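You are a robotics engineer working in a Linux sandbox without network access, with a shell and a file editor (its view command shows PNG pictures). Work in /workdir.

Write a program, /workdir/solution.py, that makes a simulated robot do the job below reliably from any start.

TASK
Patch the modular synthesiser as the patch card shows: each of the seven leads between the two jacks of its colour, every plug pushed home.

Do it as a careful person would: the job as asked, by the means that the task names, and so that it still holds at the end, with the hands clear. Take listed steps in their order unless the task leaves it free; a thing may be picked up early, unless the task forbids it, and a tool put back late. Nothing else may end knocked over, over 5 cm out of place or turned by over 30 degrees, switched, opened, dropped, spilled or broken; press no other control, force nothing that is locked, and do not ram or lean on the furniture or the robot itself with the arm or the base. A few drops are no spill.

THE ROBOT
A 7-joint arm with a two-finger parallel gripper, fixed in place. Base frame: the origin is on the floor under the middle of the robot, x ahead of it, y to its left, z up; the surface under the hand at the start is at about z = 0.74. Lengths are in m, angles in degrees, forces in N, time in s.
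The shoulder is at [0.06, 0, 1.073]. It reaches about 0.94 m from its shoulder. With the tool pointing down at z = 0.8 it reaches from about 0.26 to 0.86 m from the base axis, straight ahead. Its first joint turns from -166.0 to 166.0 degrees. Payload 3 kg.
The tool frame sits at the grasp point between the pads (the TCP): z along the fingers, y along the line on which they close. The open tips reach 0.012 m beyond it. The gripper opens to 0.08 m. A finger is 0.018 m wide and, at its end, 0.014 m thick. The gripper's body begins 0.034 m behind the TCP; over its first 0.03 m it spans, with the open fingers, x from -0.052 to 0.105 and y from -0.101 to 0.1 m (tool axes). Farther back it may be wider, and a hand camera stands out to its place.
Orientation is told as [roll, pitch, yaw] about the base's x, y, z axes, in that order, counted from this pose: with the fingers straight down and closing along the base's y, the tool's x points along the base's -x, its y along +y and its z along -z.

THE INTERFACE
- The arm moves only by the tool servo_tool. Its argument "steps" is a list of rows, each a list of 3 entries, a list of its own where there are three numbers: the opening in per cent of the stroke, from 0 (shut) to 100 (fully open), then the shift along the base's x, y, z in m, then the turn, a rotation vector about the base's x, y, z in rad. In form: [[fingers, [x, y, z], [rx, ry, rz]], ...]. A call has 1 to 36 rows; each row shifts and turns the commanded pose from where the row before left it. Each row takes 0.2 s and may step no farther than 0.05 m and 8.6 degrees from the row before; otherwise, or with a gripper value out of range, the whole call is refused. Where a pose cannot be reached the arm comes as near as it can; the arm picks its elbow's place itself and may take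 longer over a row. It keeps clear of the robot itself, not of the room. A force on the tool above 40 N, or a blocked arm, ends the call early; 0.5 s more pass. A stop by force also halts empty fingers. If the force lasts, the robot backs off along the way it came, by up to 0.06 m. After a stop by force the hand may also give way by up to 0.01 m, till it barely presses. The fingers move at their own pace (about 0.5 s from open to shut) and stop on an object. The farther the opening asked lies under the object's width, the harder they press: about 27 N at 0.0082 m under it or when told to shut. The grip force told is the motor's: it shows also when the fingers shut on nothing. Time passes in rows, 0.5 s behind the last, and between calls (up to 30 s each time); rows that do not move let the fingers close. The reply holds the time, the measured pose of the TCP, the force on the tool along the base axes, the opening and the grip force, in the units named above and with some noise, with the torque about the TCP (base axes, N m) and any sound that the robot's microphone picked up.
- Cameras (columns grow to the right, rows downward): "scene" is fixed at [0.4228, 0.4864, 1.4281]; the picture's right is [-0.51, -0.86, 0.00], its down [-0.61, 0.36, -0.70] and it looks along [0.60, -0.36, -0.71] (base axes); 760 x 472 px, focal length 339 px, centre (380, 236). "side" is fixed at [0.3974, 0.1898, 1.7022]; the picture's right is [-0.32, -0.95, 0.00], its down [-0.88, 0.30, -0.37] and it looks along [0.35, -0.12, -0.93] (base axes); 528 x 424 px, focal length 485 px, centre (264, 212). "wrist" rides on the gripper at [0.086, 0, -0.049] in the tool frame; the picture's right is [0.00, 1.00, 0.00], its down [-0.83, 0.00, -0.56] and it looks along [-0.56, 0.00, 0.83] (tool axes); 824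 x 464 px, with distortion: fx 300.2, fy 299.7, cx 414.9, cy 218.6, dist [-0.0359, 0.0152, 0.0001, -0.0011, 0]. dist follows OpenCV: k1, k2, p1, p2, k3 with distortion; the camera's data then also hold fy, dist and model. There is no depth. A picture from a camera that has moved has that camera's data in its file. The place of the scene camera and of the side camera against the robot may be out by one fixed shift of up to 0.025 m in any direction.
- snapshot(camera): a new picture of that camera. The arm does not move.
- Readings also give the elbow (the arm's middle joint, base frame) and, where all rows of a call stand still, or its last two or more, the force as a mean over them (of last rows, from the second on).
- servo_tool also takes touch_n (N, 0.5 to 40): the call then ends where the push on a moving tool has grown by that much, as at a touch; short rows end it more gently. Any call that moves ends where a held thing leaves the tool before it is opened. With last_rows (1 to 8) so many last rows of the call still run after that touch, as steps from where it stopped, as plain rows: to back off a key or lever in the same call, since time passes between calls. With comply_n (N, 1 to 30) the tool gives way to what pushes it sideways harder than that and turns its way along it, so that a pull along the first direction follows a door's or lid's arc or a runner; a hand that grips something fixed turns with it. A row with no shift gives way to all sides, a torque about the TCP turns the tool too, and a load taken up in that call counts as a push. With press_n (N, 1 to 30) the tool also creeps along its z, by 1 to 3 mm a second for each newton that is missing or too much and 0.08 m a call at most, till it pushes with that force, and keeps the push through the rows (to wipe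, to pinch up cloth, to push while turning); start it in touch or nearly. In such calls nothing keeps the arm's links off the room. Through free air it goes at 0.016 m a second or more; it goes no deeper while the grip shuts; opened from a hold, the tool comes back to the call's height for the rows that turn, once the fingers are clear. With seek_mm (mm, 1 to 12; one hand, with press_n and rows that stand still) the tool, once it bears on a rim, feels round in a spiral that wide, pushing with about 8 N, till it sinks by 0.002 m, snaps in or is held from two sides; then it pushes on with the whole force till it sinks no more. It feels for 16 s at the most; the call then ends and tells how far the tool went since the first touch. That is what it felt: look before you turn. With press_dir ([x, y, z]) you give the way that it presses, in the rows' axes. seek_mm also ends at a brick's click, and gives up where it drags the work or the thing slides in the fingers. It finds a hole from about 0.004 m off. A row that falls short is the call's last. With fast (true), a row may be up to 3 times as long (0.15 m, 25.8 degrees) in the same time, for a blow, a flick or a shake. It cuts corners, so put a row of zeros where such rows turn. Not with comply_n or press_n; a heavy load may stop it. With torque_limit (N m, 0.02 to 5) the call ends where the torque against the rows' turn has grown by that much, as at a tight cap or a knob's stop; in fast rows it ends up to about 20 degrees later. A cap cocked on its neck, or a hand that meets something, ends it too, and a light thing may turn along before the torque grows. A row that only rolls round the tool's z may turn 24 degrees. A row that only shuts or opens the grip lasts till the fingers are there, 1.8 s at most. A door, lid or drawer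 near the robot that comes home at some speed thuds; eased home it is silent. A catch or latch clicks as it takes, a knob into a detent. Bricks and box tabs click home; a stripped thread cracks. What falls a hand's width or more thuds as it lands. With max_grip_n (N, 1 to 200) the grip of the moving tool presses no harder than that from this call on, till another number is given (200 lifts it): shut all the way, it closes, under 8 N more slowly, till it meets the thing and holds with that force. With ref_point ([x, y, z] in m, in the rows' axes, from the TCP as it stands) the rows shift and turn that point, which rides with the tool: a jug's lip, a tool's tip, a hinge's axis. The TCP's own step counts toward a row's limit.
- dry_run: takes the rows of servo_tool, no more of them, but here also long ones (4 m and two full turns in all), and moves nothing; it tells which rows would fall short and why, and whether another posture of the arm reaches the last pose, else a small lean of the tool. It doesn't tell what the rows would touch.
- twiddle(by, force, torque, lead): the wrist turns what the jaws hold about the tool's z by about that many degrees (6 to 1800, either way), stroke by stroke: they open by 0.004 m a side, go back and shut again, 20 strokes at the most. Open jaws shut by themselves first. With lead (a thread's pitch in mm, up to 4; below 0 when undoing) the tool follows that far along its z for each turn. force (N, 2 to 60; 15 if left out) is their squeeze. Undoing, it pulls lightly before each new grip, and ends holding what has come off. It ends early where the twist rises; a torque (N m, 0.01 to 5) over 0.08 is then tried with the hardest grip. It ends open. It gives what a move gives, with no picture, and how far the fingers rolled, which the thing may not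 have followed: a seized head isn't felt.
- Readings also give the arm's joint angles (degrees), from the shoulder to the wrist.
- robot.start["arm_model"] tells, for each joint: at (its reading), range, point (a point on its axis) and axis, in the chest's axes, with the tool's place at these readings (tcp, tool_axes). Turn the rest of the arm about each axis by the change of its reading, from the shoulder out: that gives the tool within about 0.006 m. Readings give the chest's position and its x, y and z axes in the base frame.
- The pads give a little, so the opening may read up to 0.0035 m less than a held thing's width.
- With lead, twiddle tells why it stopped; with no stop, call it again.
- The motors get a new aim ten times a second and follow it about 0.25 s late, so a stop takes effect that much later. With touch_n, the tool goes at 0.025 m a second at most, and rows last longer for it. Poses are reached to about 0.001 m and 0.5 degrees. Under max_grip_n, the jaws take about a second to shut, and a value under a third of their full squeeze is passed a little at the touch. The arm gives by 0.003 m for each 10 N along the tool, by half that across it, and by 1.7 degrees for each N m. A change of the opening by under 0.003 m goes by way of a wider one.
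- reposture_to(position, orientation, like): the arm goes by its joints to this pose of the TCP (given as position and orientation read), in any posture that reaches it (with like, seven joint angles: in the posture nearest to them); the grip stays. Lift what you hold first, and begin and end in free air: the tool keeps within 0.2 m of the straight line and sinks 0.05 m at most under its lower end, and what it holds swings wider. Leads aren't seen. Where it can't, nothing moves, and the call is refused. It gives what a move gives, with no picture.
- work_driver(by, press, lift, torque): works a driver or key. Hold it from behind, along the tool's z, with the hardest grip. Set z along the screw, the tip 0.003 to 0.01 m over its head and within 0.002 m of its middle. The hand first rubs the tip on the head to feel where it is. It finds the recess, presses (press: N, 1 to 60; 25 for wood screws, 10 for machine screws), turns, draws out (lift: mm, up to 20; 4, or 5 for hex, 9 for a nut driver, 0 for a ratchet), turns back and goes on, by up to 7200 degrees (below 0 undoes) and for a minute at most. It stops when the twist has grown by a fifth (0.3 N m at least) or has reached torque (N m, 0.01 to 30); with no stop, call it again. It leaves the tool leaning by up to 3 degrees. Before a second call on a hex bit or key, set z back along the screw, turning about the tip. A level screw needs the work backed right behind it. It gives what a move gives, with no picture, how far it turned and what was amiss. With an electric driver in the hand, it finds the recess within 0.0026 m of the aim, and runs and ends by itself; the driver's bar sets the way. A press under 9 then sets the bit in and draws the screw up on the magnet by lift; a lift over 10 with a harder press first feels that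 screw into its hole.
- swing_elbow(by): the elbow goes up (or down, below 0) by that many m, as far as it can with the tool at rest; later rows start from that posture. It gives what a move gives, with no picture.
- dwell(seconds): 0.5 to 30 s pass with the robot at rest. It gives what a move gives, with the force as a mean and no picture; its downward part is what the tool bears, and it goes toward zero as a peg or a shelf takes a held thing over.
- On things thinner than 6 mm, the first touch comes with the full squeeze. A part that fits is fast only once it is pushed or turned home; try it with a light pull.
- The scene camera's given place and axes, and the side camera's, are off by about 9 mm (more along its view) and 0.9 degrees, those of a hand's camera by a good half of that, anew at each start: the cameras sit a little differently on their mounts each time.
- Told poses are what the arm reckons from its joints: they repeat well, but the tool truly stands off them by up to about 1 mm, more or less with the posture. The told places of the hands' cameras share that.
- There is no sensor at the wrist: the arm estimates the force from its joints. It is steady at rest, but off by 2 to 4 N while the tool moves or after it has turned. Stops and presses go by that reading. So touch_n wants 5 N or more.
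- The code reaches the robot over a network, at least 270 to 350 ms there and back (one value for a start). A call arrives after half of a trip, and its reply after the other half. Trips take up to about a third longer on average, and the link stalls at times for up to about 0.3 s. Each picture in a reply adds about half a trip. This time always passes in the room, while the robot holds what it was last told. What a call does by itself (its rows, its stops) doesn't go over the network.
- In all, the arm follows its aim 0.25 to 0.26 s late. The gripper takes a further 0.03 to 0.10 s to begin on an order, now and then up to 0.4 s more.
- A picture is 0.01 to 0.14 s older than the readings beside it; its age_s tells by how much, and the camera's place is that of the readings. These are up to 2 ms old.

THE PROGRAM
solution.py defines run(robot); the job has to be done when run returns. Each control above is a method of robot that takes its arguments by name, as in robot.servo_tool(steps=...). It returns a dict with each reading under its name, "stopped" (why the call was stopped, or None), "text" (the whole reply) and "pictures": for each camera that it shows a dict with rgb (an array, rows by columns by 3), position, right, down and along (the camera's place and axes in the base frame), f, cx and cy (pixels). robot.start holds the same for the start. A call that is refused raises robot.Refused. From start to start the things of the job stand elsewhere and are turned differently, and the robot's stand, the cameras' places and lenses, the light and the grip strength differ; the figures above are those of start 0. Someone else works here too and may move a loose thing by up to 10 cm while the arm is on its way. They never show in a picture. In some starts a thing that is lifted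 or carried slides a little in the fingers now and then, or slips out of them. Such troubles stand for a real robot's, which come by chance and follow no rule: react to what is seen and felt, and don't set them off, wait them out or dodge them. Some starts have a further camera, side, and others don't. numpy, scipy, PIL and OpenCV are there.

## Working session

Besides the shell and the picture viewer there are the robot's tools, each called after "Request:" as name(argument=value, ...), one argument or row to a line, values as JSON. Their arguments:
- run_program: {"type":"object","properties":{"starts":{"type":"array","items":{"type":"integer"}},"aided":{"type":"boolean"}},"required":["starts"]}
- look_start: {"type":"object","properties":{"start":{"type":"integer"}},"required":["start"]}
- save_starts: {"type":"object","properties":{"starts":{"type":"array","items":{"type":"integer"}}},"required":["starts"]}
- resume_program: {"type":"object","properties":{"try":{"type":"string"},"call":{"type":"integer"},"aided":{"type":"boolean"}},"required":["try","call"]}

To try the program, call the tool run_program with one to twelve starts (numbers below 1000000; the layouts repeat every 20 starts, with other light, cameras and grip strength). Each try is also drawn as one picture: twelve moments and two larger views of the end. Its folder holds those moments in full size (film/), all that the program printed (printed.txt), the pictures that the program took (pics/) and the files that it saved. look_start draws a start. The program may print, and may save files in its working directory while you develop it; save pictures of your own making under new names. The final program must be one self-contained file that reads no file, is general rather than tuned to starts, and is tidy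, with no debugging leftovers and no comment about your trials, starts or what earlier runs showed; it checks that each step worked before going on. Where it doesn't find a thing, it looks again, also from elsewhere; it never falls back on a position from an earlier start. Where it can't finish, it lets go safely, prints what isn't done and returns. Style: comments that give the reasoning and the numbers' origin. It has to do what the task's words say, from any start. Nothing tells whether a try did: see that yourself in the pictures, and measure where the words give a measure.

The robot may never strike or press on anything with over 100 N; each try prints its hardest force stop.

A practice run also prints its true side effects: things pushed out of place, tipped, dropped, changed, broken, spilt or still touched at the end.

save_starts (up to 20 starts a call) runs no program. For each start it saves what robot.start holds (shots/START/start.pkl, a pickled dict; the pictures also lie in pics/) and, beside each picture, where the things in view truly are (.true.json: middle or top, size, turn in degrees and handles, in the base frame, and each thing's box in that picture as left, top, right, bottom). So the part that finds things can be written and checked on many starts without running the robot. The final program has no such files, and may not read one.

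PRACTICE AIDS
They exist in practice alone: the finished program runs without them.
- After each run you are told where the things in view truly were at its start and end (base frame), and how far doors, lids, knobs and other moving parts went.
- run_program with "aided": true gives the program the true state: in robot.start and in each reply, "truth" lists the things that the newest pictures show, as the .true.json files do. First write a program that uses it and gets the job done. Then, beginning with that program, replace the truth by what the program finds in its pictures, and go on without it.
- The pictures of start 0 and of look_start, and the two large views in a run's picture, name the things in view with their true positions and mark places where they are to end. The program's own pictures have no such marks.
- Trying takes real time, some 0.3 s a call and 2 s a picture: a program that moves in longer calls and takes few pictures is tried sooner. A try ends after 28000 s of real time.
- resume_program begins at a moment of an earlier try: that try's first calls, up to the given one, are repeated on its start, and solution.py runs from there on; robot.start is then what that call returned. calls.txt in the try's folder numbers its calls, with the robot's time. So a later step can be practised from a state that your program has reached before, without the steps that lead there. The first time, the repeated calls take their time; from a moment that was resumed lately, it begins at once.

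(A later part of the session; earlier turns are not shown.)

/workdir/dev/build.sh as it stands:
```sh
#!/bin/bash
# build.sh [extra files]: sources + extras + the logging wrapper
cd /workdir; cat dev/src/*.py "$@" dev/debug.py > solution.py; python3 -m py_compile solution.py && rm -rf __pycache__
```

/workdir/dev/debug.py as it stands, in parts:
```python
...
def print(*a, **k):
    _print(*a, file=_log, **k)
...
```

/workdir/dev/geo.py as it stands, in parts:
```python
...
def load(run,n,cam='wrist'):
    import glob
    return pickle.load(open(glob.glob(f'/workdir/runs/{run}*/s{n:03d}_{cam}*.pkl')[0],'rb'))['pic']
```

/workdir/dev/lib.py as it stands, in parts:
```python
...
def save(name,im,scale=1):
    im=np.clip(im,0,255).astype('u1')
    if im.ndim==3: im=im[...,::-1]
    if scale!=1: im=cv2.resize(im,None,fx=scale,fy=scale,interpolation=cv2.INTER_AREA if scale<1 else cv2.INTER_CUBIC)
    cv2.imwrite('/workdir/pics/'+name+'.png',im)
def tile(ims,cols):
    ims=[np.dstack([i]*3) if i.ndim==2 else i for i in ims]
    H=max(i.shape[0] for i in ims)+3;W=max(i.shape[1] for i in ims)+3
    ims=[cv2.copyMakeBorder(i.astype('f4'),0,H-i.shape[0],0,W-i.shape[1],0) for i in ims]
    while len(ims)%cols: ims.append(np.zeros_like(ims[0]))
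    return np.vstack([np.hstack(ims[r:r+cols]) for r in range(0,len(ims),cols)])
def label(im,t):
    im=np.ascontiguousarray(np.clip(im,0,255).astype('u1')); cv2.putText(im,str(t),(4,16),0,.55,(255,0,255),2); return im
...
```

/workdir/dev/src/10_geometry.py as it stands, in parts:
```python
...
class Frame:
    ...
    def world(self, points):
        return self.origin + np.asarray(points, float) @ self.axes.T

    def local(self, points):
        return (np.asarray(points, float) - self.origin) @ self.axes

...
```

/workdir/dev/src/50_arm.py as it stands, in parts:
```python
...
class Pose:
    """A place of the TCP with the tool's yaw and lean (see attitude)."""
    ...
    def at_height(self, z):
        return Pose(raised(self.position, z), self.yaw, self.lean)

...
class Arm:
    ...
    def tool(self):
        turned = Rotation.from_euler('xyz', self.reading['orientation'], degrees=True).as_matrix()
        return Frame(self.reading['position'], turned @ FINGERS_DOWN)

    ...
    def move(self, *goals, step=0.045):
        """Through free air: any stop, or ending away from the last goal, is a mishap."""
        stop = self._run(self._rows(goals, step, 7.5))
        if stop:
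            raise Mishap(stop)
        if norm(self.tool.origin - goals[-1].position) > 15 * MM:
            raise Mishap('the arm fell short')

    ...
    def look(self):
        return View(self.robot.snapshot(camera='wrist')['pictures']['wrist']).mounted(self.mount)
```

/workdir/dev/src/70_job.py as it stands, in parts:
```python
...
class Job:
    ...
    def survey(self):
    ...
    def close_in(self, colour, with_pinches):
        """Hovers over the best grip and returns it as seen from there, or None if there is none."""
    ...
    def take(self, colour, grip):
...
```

```bash
cd /workdir; sed -n 20,110p runs/010_start0/log.txt | cut -c1-260
```

```text
   #18 servo[6] t=36.9 w=34 p=[0.4874, 0.1902, 1.0448] o=[0.0, 20.0, 32.9] f=[-1.1, 1.0, 0.5] g=0.0178 q=[25, 0, 0, 120, -3, 80, -7] e=[0.13, 0.03, 1.39]  
   #19 snap wrist
   #20 servo[4] t=40.3 w=37 p=[0.6213, 0.3015, 1.0368] o=[0.2, 9.8, 42.8] f=[-0.9, -0.8, -1.7] g=0.0178 q=[29, 23, 0, 90, -2, 76, -13] e=[0.24, 0.1, 1.33]  
   #21 snap wrist
table [ 0.6369 -0.0594  0.744 ] -2.0148947001531496 [0.5275 0.38  ]
===== red 0
   #22 servo[8] t=45.1 w=40 p=[0.5279, -0.0264, 1.0215] o=[-0.2, 15.1, 13.1] f=[0.3, 1.6, -1.4] g=0.0178 q=[12, -2, -14, 126, -5, 70, -12] e=[0.13, -0.01, 1.39]  
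   #23 snap wrist
   #24 servo[8] t=49.6 w=43 p=[0.6209, 0.2991, 1.0375] o=[0.2, 9.9, 43.0] f=[-1.0, 0.9, -0.7] g=0.0178 q=[27, 23, 3, 91, -3, 76, -13] e=[0.24, 0.09, 1.33]  
   #25 snap wrist
MISHAP no grip
   #26 servo[3] t=52.5 w=46 p=[0.6209, 0.2992, 1.0373] o=[0.2, 9.9, 43.0] f=[-1.21, 1.2, -0.65] g=0.0178 q=[27, 23, 3, 91, -3, 76, -13] e=[0.24, 0.09, 1.33]  
===== red 0
   #27 servo[8] t=55.1 w=47 p=[0.5269, -0.0266, 1.0214] o=[-0.1, 14.9, 12.9] f=[-1.9, -0.3, -1.6] g=0.0178 q=[10, -2, -11, 127, -4, 70, -12] e=[0.13, -0.0, 1.39]  
   #28 snap wrist
   #29 servo[8] t=58.6 w=49 p=[0.6214, 0.3004, 1.0369] o=[-0.2, 10.4, 43.2] f=[-1.0, -0.8, -0.3] g=0.0178 q=[29, 23, 0, 90, -3, 77, -13] e=[0.24, 0.1, 1.33]  
   #30 snap wrist
grip red False [0.8124 0.3615 0.755 ] 58 -30 7.8
   #31 dry_run every row is in reach
   #32 servo[9] t=63.3 w=53 p=[0.7966, 0.3358, 0.8077] o=[0.4, -30.0, 58.2] f=[0.3, 1.2, -0.4] g=0.0178 q=[12, 60, 16, 75, 14, 24, -53] e=[0.36, 0.09, 1.16]  
   #33 snap wrist
   #34 servo[3] t=66.4 w=56 p=[0.8086, 0.3553, 0.767] o=[-0.1, -30.4, 58.5] f=[0.2, 1.8, 0.5] g=0.0178 q=[14, 69, 15, 64, 13, 24, -52] e=[0.37, 0.1, 1.11]  
   #35 servo[4] t=68.0 w=57 p=[0.8126, 0.3612, 0.7582] o=[-0.1, -30.0, 58.5] f=[-1.5, -1.0, 4.0] g=0.0178 q=[16, 72, 14, 60, 13, 26, -51] e=[0.37, 0.11, 1.09]  
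   #36 servo[3] t=69.5 w=58 p=[0.8131, 0.3612, 0.7582] o=[-0.2, -30.1, 58.6] f=[-1.53, 1.11, 4.59] g=0.0000 q=[16, 72, 14, 59, 13, 26, -51] e=[0.37, 0.11, 1.09]  
   #37 servo[3] t=71.0 w=59 p=[0.8132, 0.3614, 0.7674] o=[-0.1, -30.1, 58.5] f=[-0.1, 1.2, 0.4] g=0.0000 q=[16, 71, 14, 61, 13, 26, -51] e=[0.37, 0.11, 1.1]  ['stopped in row 3: the held thing left the tool; the commanded pose is now the measured one']
MISHAP stopped in row 3: the held thing left the tool; the commanded pose is now the measured one
   #38 servo[3] t=72.6 w=60 p=[0.8129, 0.3611, 0.7665] o=[-0.1, -30.1, 58.5] f=[-0.53, 1.8, 0.09] g=0.0180 q=[16, 71, 14, 61, 13, 26, -51] e=[0.37, 0.11, 1.1]  
===== red 0
   #39 servo[5] t=74.6 w=61 p=[0.8126, 0.3613, 0.9799] o=[-0.1, -30.0, 58.5] f=[0.2, 1.7, 0.9] g=0.0180 q=[14, 48, 14, 69, 11, 40, -44] e=[0.34, 0.09, 1.22]  
   #40 servo[11] t=78.4 w=62 p=[0.5281, -0.0261, 1.0206] o=[0.1, 14.8, 13.0] f=[-1.3, -0.4, -1.4] g=0.0180 q=[6, -2, -8, 126, -4, 70, -13] e=[0.13, -0.0, 1.39]  
   #41 snap wrist
   #42 servo[8] t=82.0 w=64 p=[0.6213, 0.3008, 1.0371] o=[-0.4, 10.3, 43.0] f=[-0.4, -0.3, -0.5] g=0.0180 q=[25, 23, 5, 90, -5, 77, -12] e=[0.24, 0.09, 1.33]  
   #43 snap wrist
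grip red False [0.8276 0.2522 0.755 ] 142 30 7.5
   #44 dry_run every row is in reach
   #45 servo[17] t=88.9 w=68 p=[0.8035, 0.2693, 0.8071] o=[0.4, 29.6, 142.4] f=[-1.0, -0.4, -1.2] g=0.0180 q=[20, 59, 5, 70, -44, 45, -89] e=[0.35, 0.12, 1.16]  
   #46 snap wrist
MISHAP no grip
   #47 servo[3] t=92.1 w=71 p=[0.803, 0.2686, 0.8073] o=[0.4, 29.6, 142.4] f=[-1.31, -0.27, -1.43] g=0.0180 q=[20, 59, 5, 70, -44, 45, -89] e=[0.35, 0.12, 1.17]  
===== red 0
   #48 servo[4] t=93.8 w=72 p=[0.8029, 0.2688, 0.9794] o=[0.0, 29.7, 142.3] f=[-0.7, -0.2, -3.0] g=0.0180 q=[19, 43, 8, 73, -40, 56, -98] e=[0.32, 0.1, 1.25]  
   #49 servo[18] t=98.3 w=73 p=[0.5273, -0.0265, 1.021] o=[0.2, 14.9, 13.0] f=[-1.3, 0.9, 0.0] g=0.0180 q=[6, -2, -7, 126, -4, 70, -13] e=[0.13, -0.0, 1.39]  
   #50 snap wrist
   #51 servo[8] t=102.1 w=76 p=[0.6217, 0.3015, 1.0375] o=[-0.2, 10.2, 43.1] f=[0.6, -0.8, 0.4] g=0.0180 q=[22, 24, 8, 90, -6, 77, -11] e=[0.24, 0.09, 1.33]  
   #52 snap wrist
grip red False [0.8102 0.359  0.755 ] 40 -30 8.5
   #53 dry_run every row is in reach
   #54 servo[9] t=106.9 w=80 p=[0.7874, 0.3389, 0.8072] o=[0.0, -29.8, 39.5] f=[0.0, 0.9, 0.2] g=0.0180 q=[16, 57, 12, 82, 1, 13, -21] e=[0.35, 0.1, 1.18]  
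   #55 snap wrist
   #56 servo[3] t=110.0 w=82 p=[0.8051, 0.3548, 0.7683] o=[0.3, -30.1, 39.5] f=[0.8, -0.2, -3.8] g=0.0180 q=[17, 67, 11, 70, 1, 15, -21] e=[0.36, 0.11, 1.12]  
   #57 servo[4] t=111.7 w=83 p=[0.8103, 0.359, 0.7548] o=[-0.2, -30.3, 39.7] f=[2.1, -1.4, 1.1] g=0.0179 q=[18, 70, 10, 66, 0, 16, -21] e=[0.36, 0.11, 1.1]  
   #58 servo[3] t=113.4 w=85 p=[0.8098, 0.3597, 0.7551] o=[-0.1, -30.3, 39.7] f=[0.15, -0.13, 1.57] g=0.0028 q=[18, 70, 11, 66, 0, 16, -21] e=[0.36, 0.12, 1.1]  
   #59 servo[3] t=114.8 w=86 p=[0.8103, 0.3585, 0.7735] o=[-0.2, -30.2, 39.7] f=[-1.0, 0.3, -1.9] g=0.0028 q=[18, 67, 11, 68, 0, 16, -20] e=[0.36, 0.11, 1.12]  
   #60 servo[13] t=119.3 w=91 p=[0.5849, 0.2588, 1.2405] o=[-0.2, 0.2, 39.7] f=[0.3, 1.9, -2.0] g=0.0026 q=[16, 5, 10, 87, -1, 88, -13] e=[0.16, 0.05, 1.38]  
   #61 servo[10] t=123.0 w=94 p=[0.4083, -0.1356, 1.2395] o=[0.3, 0.1, 39.8] f=[-0.2, 1.2, -0.4] g=0.0026 q=[0, -34, -16, 125, -8, 88, -52] e=[-0.05, -0.02, 1.38]  
   #62 servo[26] t=129.0 w=99 p=[0.3361, 0.1759, 0.7619] o=[-0.2, 0.2, 102.9] f=[-0.8, -0.1, 7.7] g=0.0024 q=[37, 16, 0, 165, 18, -1, -84] e=[0.19, 0.1, 1.35]  
   #63 servo[3] t=131.8 w=101 p=[0.334, 0.176, 0.7622] o=[-0.1, 0.1, 102.9] f=[0.55, -0.2, -0.5] g=0.0185 q=[37, 16, 1, 165, 18, -1, -83] e=[0.19, 0.1, 1.35]  
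===== red 0
   #64 servo[5] t=133.8 w=102 p=[0.3363, 0.1753, 0.9782] o=[0.1, -0.3, 102.8] f=[-0.7, 0.1, -1.6] g=0.0185 q=[45, -33, -14, 165, -10, 48, -63] e=[-0.0, -0.09, 1.38]  
   #65 servo[13] t=137.2 w=103 p=[0.5277, -0.028, 1.0206] o=[0.2, 15.4, 12.9] f=[0.3, -0.4, 1.8] g=0.0185 q=[18, -2, -20, 126, -5, 71, -13] e=[0.13, -0.01, 1.39]  
   #66 snap wrist
   #67 servo[5] t=140.4 w=106 p=[0.4872, 0.1922, 1.0455] o=[-0.2, 19.8, 33.0] f=[0.0, -0.6, -0.3] g=0.0185 q=[30, 0, -5, 120, -3, 80, -7] e=[0.13, 0.04, 1.39]  
   #68 snap wrist
grip red False [ 0.3775 -0.029   0.7522] 110 0 3.0
   #69 dry_run every row is in reach
   #70 servo[14] t=148.1 w=111 p=[0.3769, -0.0288, 0.8122] o=[-0.1, 0.0, 110.0] f=[2.4, 0.0, -0.4] g=0.0185 q=[43, 2, -45, 170, 12, 9, -123] e=[0.15, 0.01, 1.39]  
   #71 snap wrist
   #72 servo[3] t=152.6 w=116 p=[0.3775, -0.0271, 0.7658] o=[-0.1, -0.1, 110.6] f=[0.4, -0.3, 0.5] g=0.0185 q=[20, 16, -11, 162, 59, 4, -160] e=[0.22, 0.04, 1.35]  
   #73 servo[4] t=154.2 w=116 p=[0.3775, -0.0269, 0.7525] o=[-0.1, -0.1, 110.6] f=[-0.5, 1.2, -2.5] g=0.0185 q=[14, 20, -4, 160, 66, 2, -167] e=[0.24, 0.04, 1.34]  
   #74 servo[3] t=155.9 w=117 p=[0.3776, -0.0269, 0.7525] o=[-0.1, -0.1, 110.6] f=[-0.3, 1.27, -2.19] g=0.0089 q=[14, 20, -4, 160, 66, 2, -167] e=[0.24, 0.04, 1.34]  
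   #75 servo[3] t=157.3 w=118 p=[0.3774, -0.0273, 0.7729] o=[0.3, 0.2, 110.5] f=[0.0, 0.9, -0.8] g=0.0089 q=[24, 15, -16, 163, 53, 5, -154] e=[0.21, 0.04, 1.36]  
   #76 servo[11] t=162.0 w=123 p=[0.3767, -0.0286, 1.2395] o=[-0.3, 0.0, 110.3] f=[-0.2, -0.9, -2.0] g=0.0089 q=[33, -49, -24, 132, -18, 94, -95] e=[-0.08, -0.13, 1.34]  
   #77 servo[4] t=164.4 w=125 p=[0.4767, -0.1192, 1.2395] o=[0.4, -0.1, 110.5] f=[-1.8, 1.7, -1.0] g=0.0089 q=[37, -31, -40, 116, -20, 90, -108] e=[0.0, -0.11, 1.38]  
   #78 servo[21] t=169.5 w=129 p=[0.3654, 0.1821, 0.7588] o=[-0.2, 0.0, 109.9] f=[-0.9, -0.1, -0.4] g=0.0089 q=[48, 19, -7, 158, 40, 4, -110] e=[0.19, 0.13, 1.34]  
   #79 servo[3] t=171.9 w=131 p=[0.3661, 0.1816, 0.7599] o=[-0.1, -0.1, 109.9] f=[0.09, -0.71, -0.92] g=0.0179 q=[48, 19, -8, 158, 40, 4, -109] e=[0.19, 0.13, 1.34]  
===== red 0
   #80 servo[5] t=174.0 w=132 p=[0.3659, 0.181, 0.9791] o=[-0.1, -0.1, 109.9] f=[0.5, 1.1, -1.1] g=0.0179 q=[62, -31, -33, 160, -22, 49, -63] e=[0.05, -0.11, 1.38]  
   #81 repos[0] t=176.9 w=133 p=[0.5279, -0.0278, 1.021] o=[0.2, 14.9, 13.1] f=[-0.4, -1.1, -0.3] g=0.0179 q=[0, -2, -2, 126, -4, 70, -13] e=[0.13, -0.0, 1.39] {'position': [0.5272307761920392, -0.02712317999568871, 1.0209120944673302], 'orientation': [1.59027
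   #82 snap wrist
   #83 servo[5] t=180.0 w=135 p=[0.486, 0.1927, 1.0454] o=[-0.2, 20.1, 33.1] f=[-1.8, -1.1, 0.6] g=0.0179 q=[14, 0, 11, 120, -3, 80, -7] e=[0.13, 0.04, 1.39]  
   #84 snap wrist
grip red True [0.4347 0.0497 0.755 ] 111 45.0 0.0
   #85 dry_run every row is in reach
   #86 servo[14] t=186.6 w=140 p=[0.4208, 0.0882, 0.7968] o=[-0.1, 45.1, 110.4] f=[-1.6, 0.3, -0.8] g=0.0179 q=[12, 17, 15, 149, -72, 52, -18] e=[0.22, 0.06, 1.35]  
   #87 snap wrist
   #88 servo[3] t=190.6 w=144 p=[0.4309, 0.0587, 0.7655] o=[0.1, 45.0, 110.9] f=[-1.2, -1.0, -0.4] g=0.0179 q=[10, 23, 12, 147, -81, 50, -14] e=[0.25, 0.05, 1.33]  
   #89 servo[4] t=192.2 w=145 p=[0.4351, 0.0493, 0.7545] o=[0.0, 45.0, 110.9] f=[-0.9, -2.6, 1.8] g=0.0179 q=[10, 25, 10, 146, -84, 50, -12] e=[0.26, 0.05, 1.33]  
   #90 servo[3] t=193.9 w=146 p=[0.435, 0.0493, 0.7546] o=[0.1, 45.0, 110.9] f=[-1.01, -1.41, -0.3] g=0.0091 q=[10, 25, 10, 146, -84, 50, -12] e=[0.26, 0.05, 1.33]  
   #91 servo[3] t=195.4 w=147 p=[0.4349, 0.0494, 0.7747] o=[0.0, 45.0, 111.0] f=[-1.5, -1.8, -3.1] g=0.0091 q=[10, 21, 11, 148, -81, 50, -15] e=[0.24, 0.05, 1.34]  
   #92 snap wrist
held red 19.9 0.65 9.6
```

```bash
cd /workdir; sed -n 111,160p runs/010_start0/log.txt | cut -c1-330 | sed -e 's/ e=\[[^]]*\]//' -e 's/ w=[0-9]*//'; cat >> dev/lib.py <<'E'
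def sheet(run,ns,cols=3,scale=0.75,crop=None,name='a'):
    ims=[]
    for n in ns:
        f=glob.glob(f'/workdir/runs/{run}/s{n:03d}_*.pkl')[0]; im=pickle.load(open(f,'rb'))['pic']['rgb']
        if crop: im=im[crop[0]:crop[1],crop[2]:crop[3]]
        ims.append(label(cv2.resize(im,None,fx=scale,fy=scale,interpolation=cv2.INTER_AREA if scale<1 else cv2.INTER_CUBIC),n))
    save(name,tile(ims,cols))
E
cat > dev/sh.py <<'E'
exec(open('/workdir/dev/lib.py').read())
# sh.py run n,n,n cols scale [r0,r1,c0,c1]
a=sys.argv
sheet(a[1],[int(x) for x in a[2].split(',')],int(a[3]),float(a[4]),[int(x) for x in a[5].split(',')] if len(a)>5 else None)
E
```

```text
lane 0 0.3
   #93 snap wrist
held red 19.9 0.65 9.6
   #94 servo[11] t=199.6 p=[0.4352, 0.05, 1.2394] o=[0.2, -0.3, 110.9] f=[1.2, 1.3, -2.7] g=0.0090 q=[20, -32, -9, 125, -5, 87, -98]  
   #95 servo[6] t=201.7 p=[0.3909, -0.0164, 1.2402] o=[-0.2, 0.3, 68.2] f=[1.0, 0.7, 1.8] g=0.0090 q=[7, -41, -6, 131, -4, 90, -66]  
   #96 servo[19] t=206.3 p=[0.6753, 0.046, 0.8698] o=[0.3, -45.0, 34.6] f=[0.3, 0.5, 0.1] g=0.0090 q=[30, 27, -27, 122, 110, 31, -125]  
   #97 snap wrist
held red 19.4 0.92 9.6
   #98 dry_run every row is in reach
   #99 servo[3] t=208.6 p=[0.6763, 0.0473, 0.8336] o=[0.0, -45.3, 34.7] f=[0.9, 0.3, -1.3] g=0.0090 q=[29, 32, -26, 120, 116, 33, -130]  
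   #100 servo[2] t=209.8 p=[0.676, 0.0472, 0.8274] o=[-0.3, -44.9, 35.4] f=[0.9, -0.9, 0.5] g=0.0090 q=[29, 33, -26, 120, 115, 33, -131]  
   #101 servo[6] t=211.8 p=[0.6764, 0.0464, 0.8177] o=[0.4, -45.1, 35.0] f=[1.1, 2.2, 2.4] g=0.0090 q=[28, 34, -26, 120, 116, 34, -131] {'touch_n': 13} 
   #102 snap wrist
held red 19.1 0.78 9.6
poke 0.0 [ 0.0003  0.0004 -0.0058] 8.2
   #103 servo[6] t=214.4 p=[0.6764, 0.0462, 0.8103] o=[0.3, -45.3, 35.1] f=[-2.9, 0.3, 10.1] g=0.0090 q=[28, 35, -25, 119, 118, 35, -132] {'touch_n': 15} ['heard: snap']
   #104 snap wrist
held red 12.4 0.92 9.6
push True 7.6
   #105 servo[3] t=217.1 p=[0.6763, 0.0462, 0.8102] o=[0.4, -45.3, 35.1] f=[-0.32, 0.0, 0.48] g=0.0140 q=[28, 35, -25, 119, 118, 35, -132]  
   #106 servo[6] t=219.2 p=[0.6466, 0.0256, 0.8813] o=[-0.1, -44.9, 35.3] f=[-1.3, 0.4, -2.4] g=0.0140 q=[29, 22, -28, 128, 108, 31, -128]  
===== red 1
   #107 servo[3] t=220.7 p=[0.5874, -0.0004, 0.9794] o=[-0.3, -34.9, 35.2] f=[-1.0, 0.3, -0.9] g=0.0180 q=[32, -2, -31, 142, 62, 20, -90]  
   #108 repos[0] t=223.5 p=[0.5274, -0.0277, 1.0208] o=[0.0, 15.2, 12.8] f=[-1.0, 0.7, 1.1] g=0.0180 q=[10, -2, -12, 126, -4, 70, -13] {'position': [0.5272307761920392, -0.02712317999568871, 1.0209120944673302], 'orientation': [1.5902773407317584e-15, 15.000000000000021, 12.985105299846865], 'like': [
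   #109 snap wrist
   #110 servo[1] t=225.8 p=[0.5273, -0.026, 1.0207] o=[0.0, 15.2, 12.9] f=[-1.1, -0.1, 1.1] g=0.0180 q=[10, -2, -12, 126, -4, 70, -12]  
   #111 servo[15] t=229.9 p=[0.6463, 0.0257, 0.8477] o=[-0.3, -45.4, 35.4] f=[-0.9, 2.5, -0.9] g=0.0180 q=[12, 24, -11, 126, 113, 28, -137]  
   #112 servo[6] t=231.9 p=[0.6754, 0.0471, 0.8109] o=[-0.2, -45.3, 34.9] f=[-0.1, 0.5, 0.2] g=0.0180 q=[14, 33, -10, 118, 117, 28, -138]  
   #113 servo[3] t=233.6 p=[0.6753, 0.0469, 0.8111] o=[-0.2, -45.3, 34.9] f=[0.45, -0.15, -0.08] g=0.0091 q=[14, 33, -10, 118, 117, 28, -138]  
   #114 servo[11] t=236.6 p=[0.6751, 0.0464, 0.8425] o=[0.3, -44.8, 34.8] f=[-1.0, -0.3, -1.7] g=0.0090 q=[14, 28, -10, 120, 111, 26, -132]  ['heard: pop']
lane 0 0.3
   #115 snap wrist
held red 20.1 0.84 10.0
   #116 servo[10] t=240.1 p=[0.6378, 0.0439, 1.2395] o=[-0.2, 0.1, 34.8] f=[-1.8, 0.8, -1.8] g=0.0090 q=[22, 4, -18, 89, 1, 87, -31]  
   #117 servo[6] t=242.2 p=[0.3916, -0.0144, 1.239] o=[0.0, 0.0, 68.4] f=[1.2, 0.5, -2.7] g=0.0090 q=[26, -43, -19, 130, -13, 91, -56]  
   #118 servo[18] t=246.8 p=[0.6758, 0.0458, 0.8711] o=[0.2, -44.9, 35.0] f=[-1.1, -0.3, 0.0] g=0.0090 q=[125, -48, -116, 129, 42, -14, -94]  
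   #119 snap wrist
held red 19.6 0.95 10.0
   #120 dry_run every row is in reach
   #121 servo[3] t=249.1 p=[0.6757, 0.0467, 0.8336] o=[0.2, -45.0, 35.0] f=[0.2, -0.1, 0.3] g=0.0090 q=[126, -56, -118, 128, 38, -18, -95]  
   #122 servo[2] t=250.4 p=[0.6758, 0.0468, 0.8282] o=[-0.4, -45.2, 34.9] f=[-0.3, -0.3, 1.0] g=0.0090 q=[126, -57, -118, 128, 37, -20, -96]  
   #123 servo[6] t=252.4 p=[0.6766, 0.0463, 0.8181] o=[0.0, -45.1, 35.2] f=[2.6, -1.0, -1.5] g=0.0090 q=[127, -59, -119, 127, 36, -19, -96] {'touch_n': 13} 
   #124 snap wrist
held red 19.4 0.85 10.0
poke 0.0 [ 0.0004  0.001  -0.0056] 8.4
   #125 servo[6] t=255.0 p=[0.676, 0.046, 0.8113] o=[-0.1, -45.5, 35.3] f=[-0.4, 0.1, 13.2] g=0.0090 q=[126, -61, -119, 127, 35, -20, -96] {'touch_n': 15} ['heard: snap']
   #126 snap wrist
held red 13.4 0.91 10.0
push True 7.7
   #127 servo[3] t=257.7 p=[0.6758, 0.0458, 0.8113] o=[-0.2, -45.5, 35.3] f=[-0.44, -0.14, 0.37] g=0.0140 q=[126, -61, -119, 127, 35, -20, -96]  
```

```bash
cd /workdir; grep -n "snap wrist" runs/010_start0/log.txt | awk '{print $2}' | tr '\n' ' ' | cut -c1-600; python3 dev/sh.py 010_start0 66,68,84,87,97,102,104,109,119 3 0.75
```

```text
#2 #4 #6 #8 #10 #13 #15 #17 #19 #21 #23 #25 #28 #30 #33 #41 #43 #46 #50 #52 #55 #66 #68 #71 #82 #84 #87 #92 #93 #97 #102 #104 #109 #115 #119 #124 #126 #131 #133 #136 #141 #142 #146 #151 #153 #158 #164 #168 #173 #175 #180 #186 #190 #195 #197 #202 #208 #212 #217 #219 #224 #230 #234 #239 #241 #246 #252 #256 #261 #263 #268 #274 #278 #283 #285 #290 #292 #295 #307 #309 #312 #323 #325 #328 #333 #334 #338 #343 #345 #350 #356 #360 #365 #367 #372 #378 #382 #387 #391 #393 #395 #397 #403 #405 #408 #413 #414 #418 #423 #427 #431 #435 #439 #445 #447 #450 #455 #456 #460 #465 #467 #472 #474 #477 #488 #490 #493
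```

View /workdir/pics/a.png

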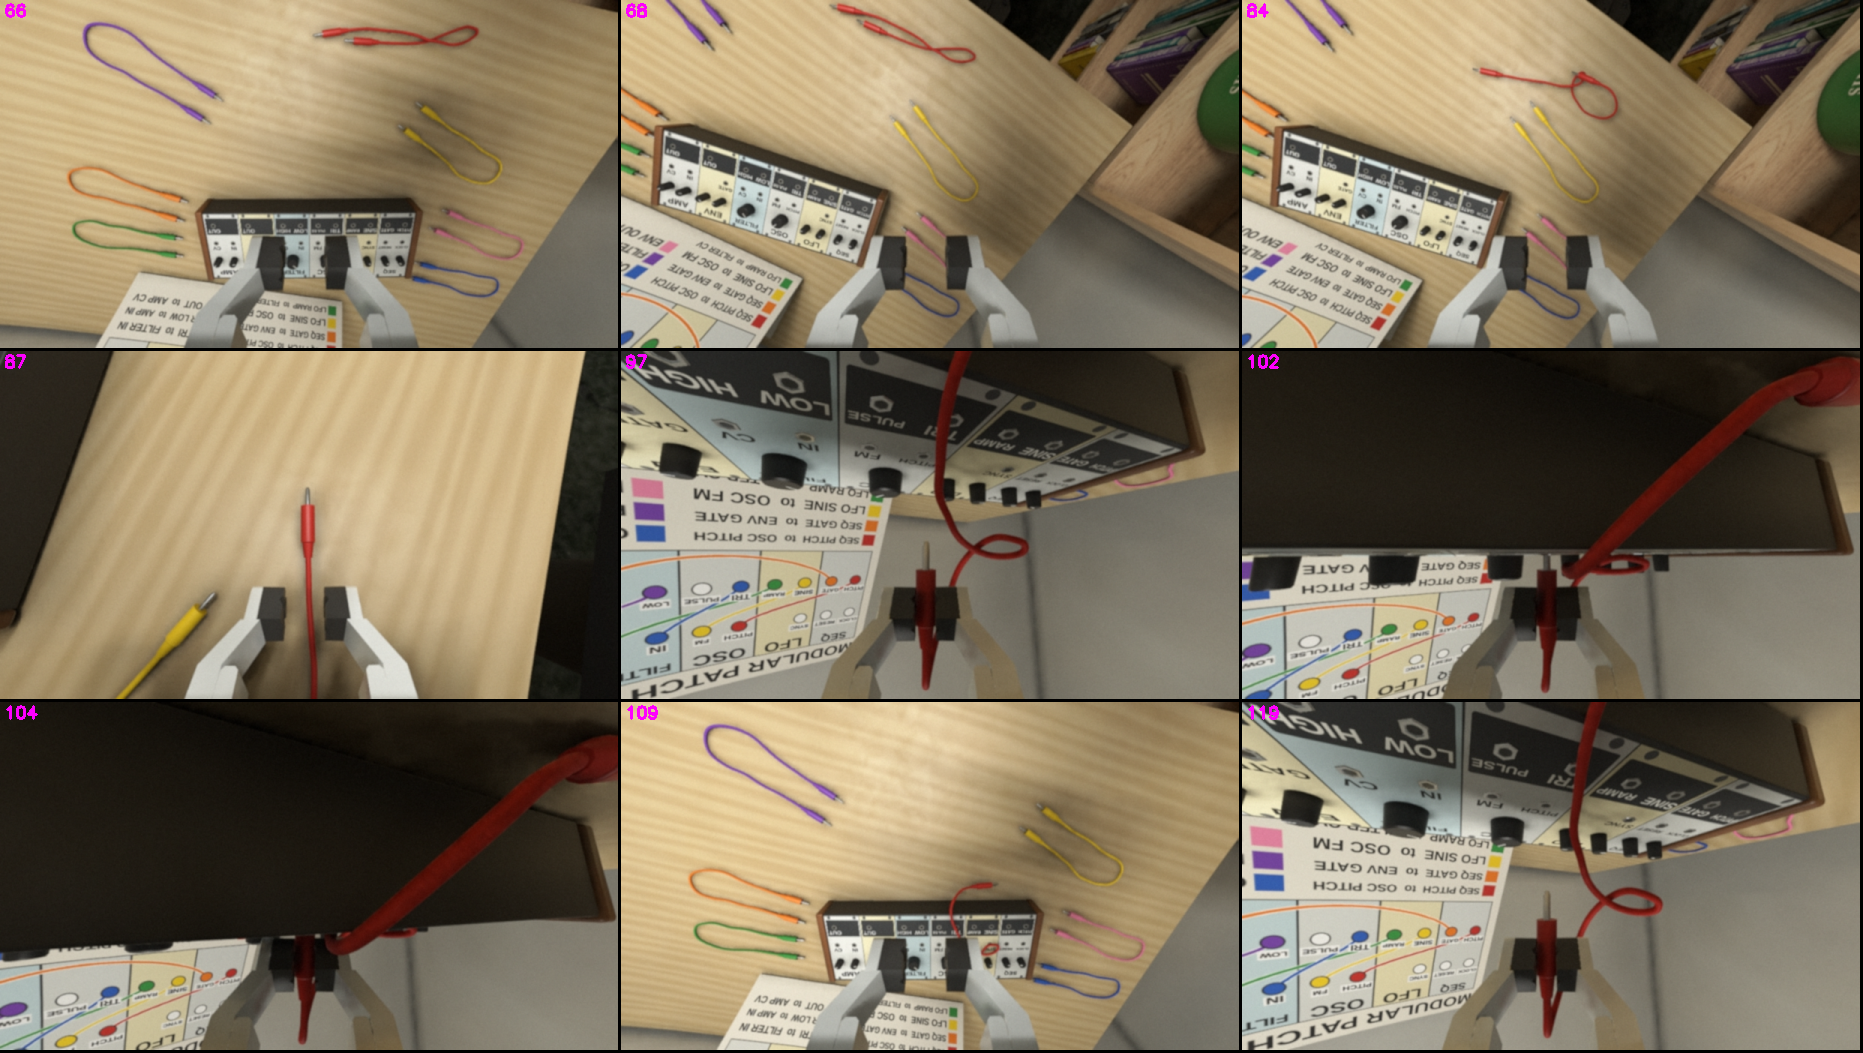

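```bash
cd /workdir; python3 dev/sh.py 010_start0 131,158,180,202,224,246,290,307,323,350,372,472 4 0.9 0,360,170,690
```

```text
(no output)
```

View /workdir/pics/a.png

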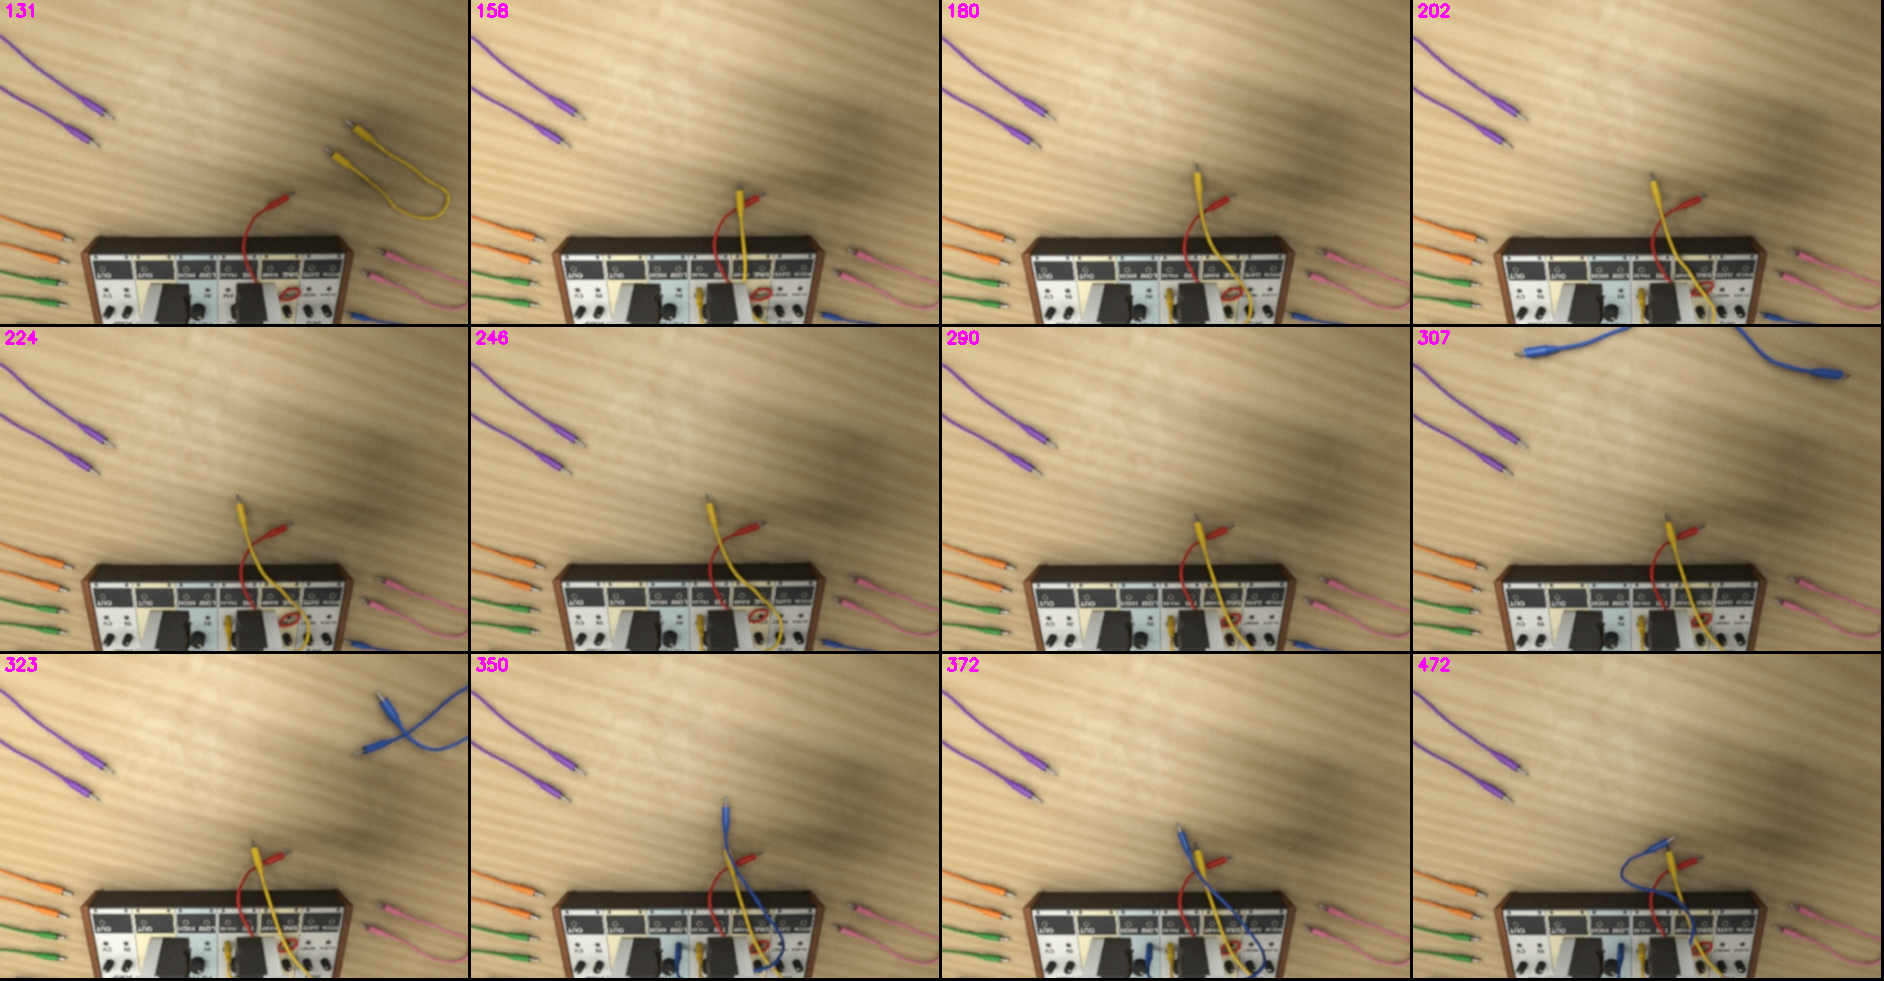

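View /workdir/runs/010_start0/film.png

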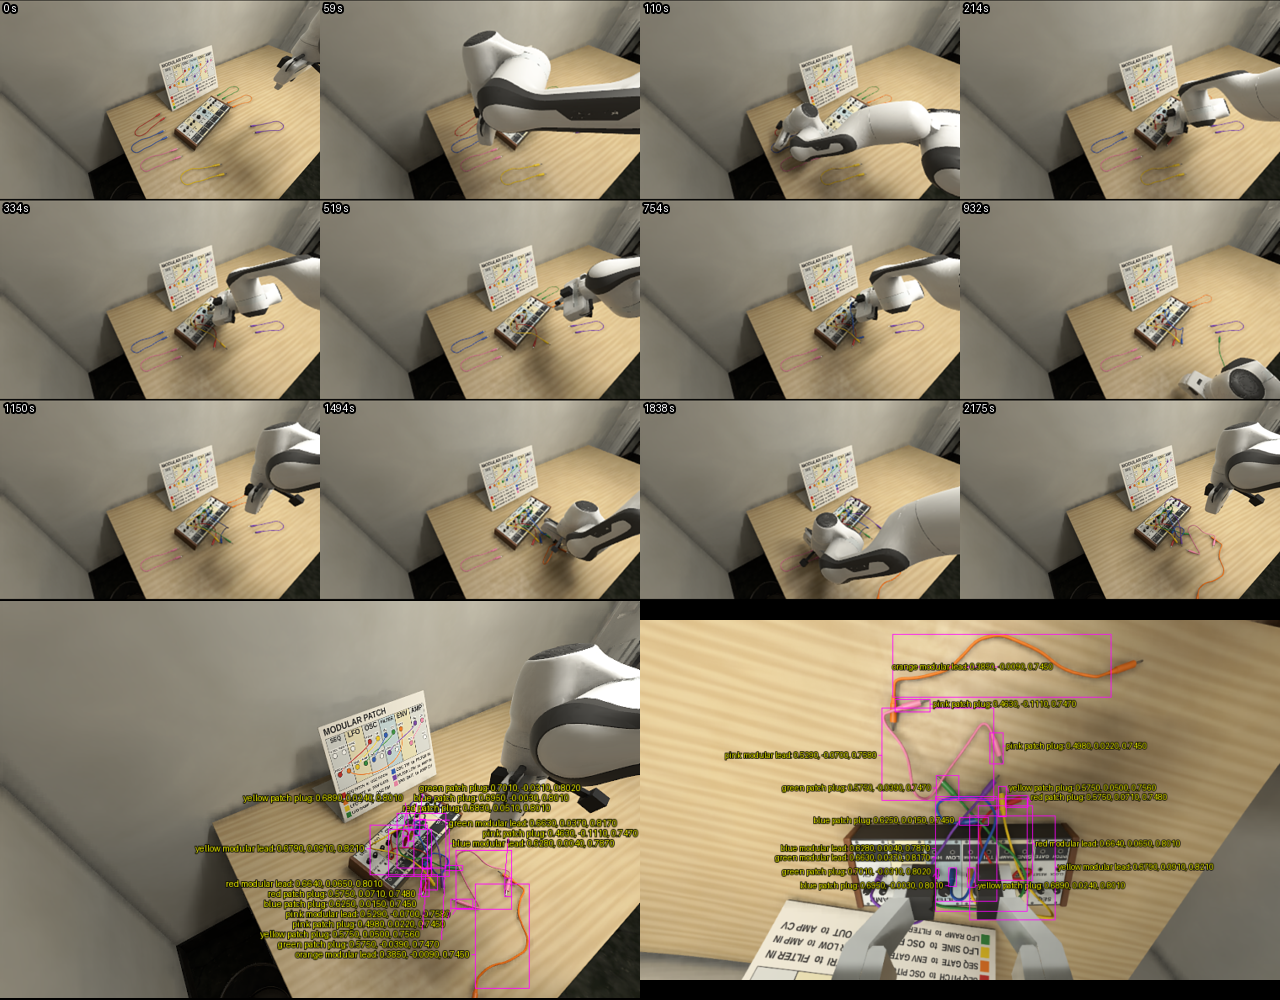

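```bash
cd /workdir; cat > dev/e8.py <<'E'


def plugs_of(colour):
    _ROBOT.snapshot(camera='scene')
    a = [t for t in _ROBOT.truth if colour in t['name'] and 'plug' in t['name']]
    return a

def run(robot):
    job = Job(robot); job.survey(); arm = job.arm; P = job.panel
    def tell(tag):
        print('TRUE', tag, [((P.local(t['centre']) * 1000).round().tolist(), t['tilt']) for t in plugs_of('yellow')], (P.local(arm.tool.origin) * 1000).round())
    grip = job.close_in('yellow', False); job.take('yellow', grip)
    p = arm.pose
    arm.move(p.at_height(1.0)); tell('lifted')
    arm.move(Pose(P.world([0.0, -0.25, 0.42]), P.yaw + 60, 45)); tell('hang45')
    robot.dwell(seconds=5); tell('hang45+5')
    robot.dwell(seconds=10); tell('hang45+15')
    arm.move(Pose(P.world([0.0, -0.25, 0.42]), P.yaw + 60, 0)); tell('hang0')
    arm.move(Pose(P.world([0.0, -0.15, 0.42]), P.yaw + 60, -45)); tell('hang-45'); arm.look()
    robot.dwell(seconds=5); tell('hang-45+5')
    arm.move(Pose(P.world([0.0, -0.15, 0.42]), P.yaw + 120, -45)); tell('yaw120'); arm.look()
    robot.dwell(seconds=5); tell('yaw120+5')
    arm.move(Pose(P.world([0.0, -0.15, 0.42]), P.yaw + 50, -45)); tell('yaw50')
    arm.move(Pose(P.world([0.0, -0.15, 0.25]), P.yaw + 50, -45)); tell('low')
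    arm.move(Pose(P.world([0.0, -0.15, 0.1]), P.yaw + 50, -45)); tell('lower')
E
dev/build.sh dev/e8.py
```

```text
(no output)
```

Request:
run_program(
  starts=[0],
  aided=true,
)

```text
start 0: the program ran to its end; ended at 107 s after 55 calls; force stops 0; side effects: yellow patch lead a is still touched; picture: runs/011_start0/film.png
truly, at the start (base frame, m): red modular lead middle [0.846, 0.308, 0.743]; red patch plug middle [0.843, 0.2, 0.745], turned 166.0 degrees; red patch plug middle [0.884, 0.207, 0.745], turned 171.0 degrees; blue modular lead middle [0.76, 0.362, 0.743]; blue patch plug middle [0.731, 0.257, 0.745], turned 5.0 degrees; blue patch plug middle [0.772, 0.254, 0.745], turned 155.0 degrees; pink modular lead middle [0.652, 0.361, 0.743]; pink patch plug middle [0.61, 0.261, 0.745], turned -1.0 degrees; pink patch plug middle [0.651, 0.253, 0.745], turned 148.0 degrees; yellow modular lead middle [0.504, 0.237, 0.743]; yellow patch plug middle [0.448, 0.144, 0.745], turned -10.0 degrees; yellow patch plug middle [0.487, 0.129, 0.745], turned 45.0 degrees; green modular lead middle [0.798, -0.346, 0.743]; green patch plug middle [0.772, -0.241, 0.745], turned 170.0 degrees; green patch plug middle [0.814, -0.239, 0.745], turned 28.0 degrees; orange modular lead middle [0.695, -0.343, 0.743]
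truly, at the end (base frame, m): red modular lead middle [0.846, 0.308, 0.743]; red patch plug middle [0.843, 0.2, 0.745], turned 166.0 degrees; red patch plug middle [0.884, 0.207, 0.745], turned 171.0 degrees; blue modular lead middle [0.76, 0.362, 0.743]; blue patch plug middle [0.731, 0.257, 0.745], turned 5.0 degrees; blue patch plug middle [0.772, 0.254, 0.745], turned 155.0 degrees; pink modular lead middle [0.652, 0.361, 0.743]; pink patch plug middle [0.61, 0.261, 0.745], turned -1.0 degrees; pink patch plug middle [0.651, 0.253, 0.745], turned 148.0 degrees; yellow modular lead middle [0.554, 0.07, 0.845]; yellow patch plug middle [0.56, -0.011, 0.881], turned -112.0 degrees; yellow patch plug middle [0.612, 0.017, 0.748], turned 24.0 degrees; green modular lead middle [0.798, -0.346, 0.743]; green patch plug middle [0.772, -0.241, 0.745], turned 170.0 degrees; green patch plug middle [0.814, -0.239, 0.745], turned 28.0 degrees; orange modular lead middle [0.695, -0.343, 0.743]
END wall 87 calls 55
```

```bash
cd /workdir; grep -B1 TRUE runs/011_start0/log.txt | grep -v "^--" | paste - - | cut -c1-170; python3 dev/sh.py 011_start0 $(grep "snap scene" runs/011_start0/log.txt | awk '{print substr($1,2)}' | paste -sd,) 4 1.3 100,472,380,740
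```

```text
   #31 snap scene	TRUE lifted [([-184.0, -218.0, 199.0], 91), ([-157.0, -182.0, -38.0], 61)] [-193. -213.  210.]
   #33 snap scene	TRUE hang45 [([10.0, -256.0, 410.0], 91), ([-11.0, -219.0, 79.0], 11)] [   1. -251.  419.]
   #35 snap scene	TRUE hang45+5 [([9.0, -256.0, 410.0], 91), ([-45.0, -213.0, 76.0], 4)] [   1. -251.  419.]
   #37 snap scene	TRUE hang45+15 [([9.0, -256.0, 410.0], 91), ([-45.0, -213.0, 76.0], 4)] [   1. -251.  419.]
   #39 snap scene	TRUE hang0 [([-0.0, -251.0, 407.0], 46), ([-55.0, -210.0, 110.0], 4)] [  -1. -250.  420.]
   #41 snap scene	TRUE hang-45 [([-8.0, -145.0, 412.0], 1), ([-56.0, -156.0, 136.0], 7)] [   1. -150.  421.]
   #44 snap scene	TRUE hang-45+5 [([-8.0, -145.0, 412.0], 1), ([-47.0, -123.0, 132.0], 2)] [   1. -150.  421.]
   #46 snap scene	TRUE yaw120 [([-9.0, -155.0, 410.0], 1), ([-50.0, -151.0, 131.0], 7)] [  -0. -150.  420.]
   #49 snap scene	TRUE yaw120+5 [([-9.0, -155.0, 410.0], 1), ([-49.0, -167.0, 129.0], 3)] [  -0. -150.  420.]
   #51 snap scene	TRUE yaw50 [([-8.0, -144.0, 410.0], 1), ([-45.0, -136.0, 128.0], 5)] [  -0. -150.  420.]
   #53 snap scene	TRUE low [([-7.0, -144.0, 240.0], 1), ([-33.0, -98.0, -25.0], 11)] [   0. -150.  249.]
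   #55 snap scene	TRUE lower [([-8.0, -144.0, 91.0], 1), ([-31.0, -91.0, -42.0], 75)] [  -0. -150.  100.]
```

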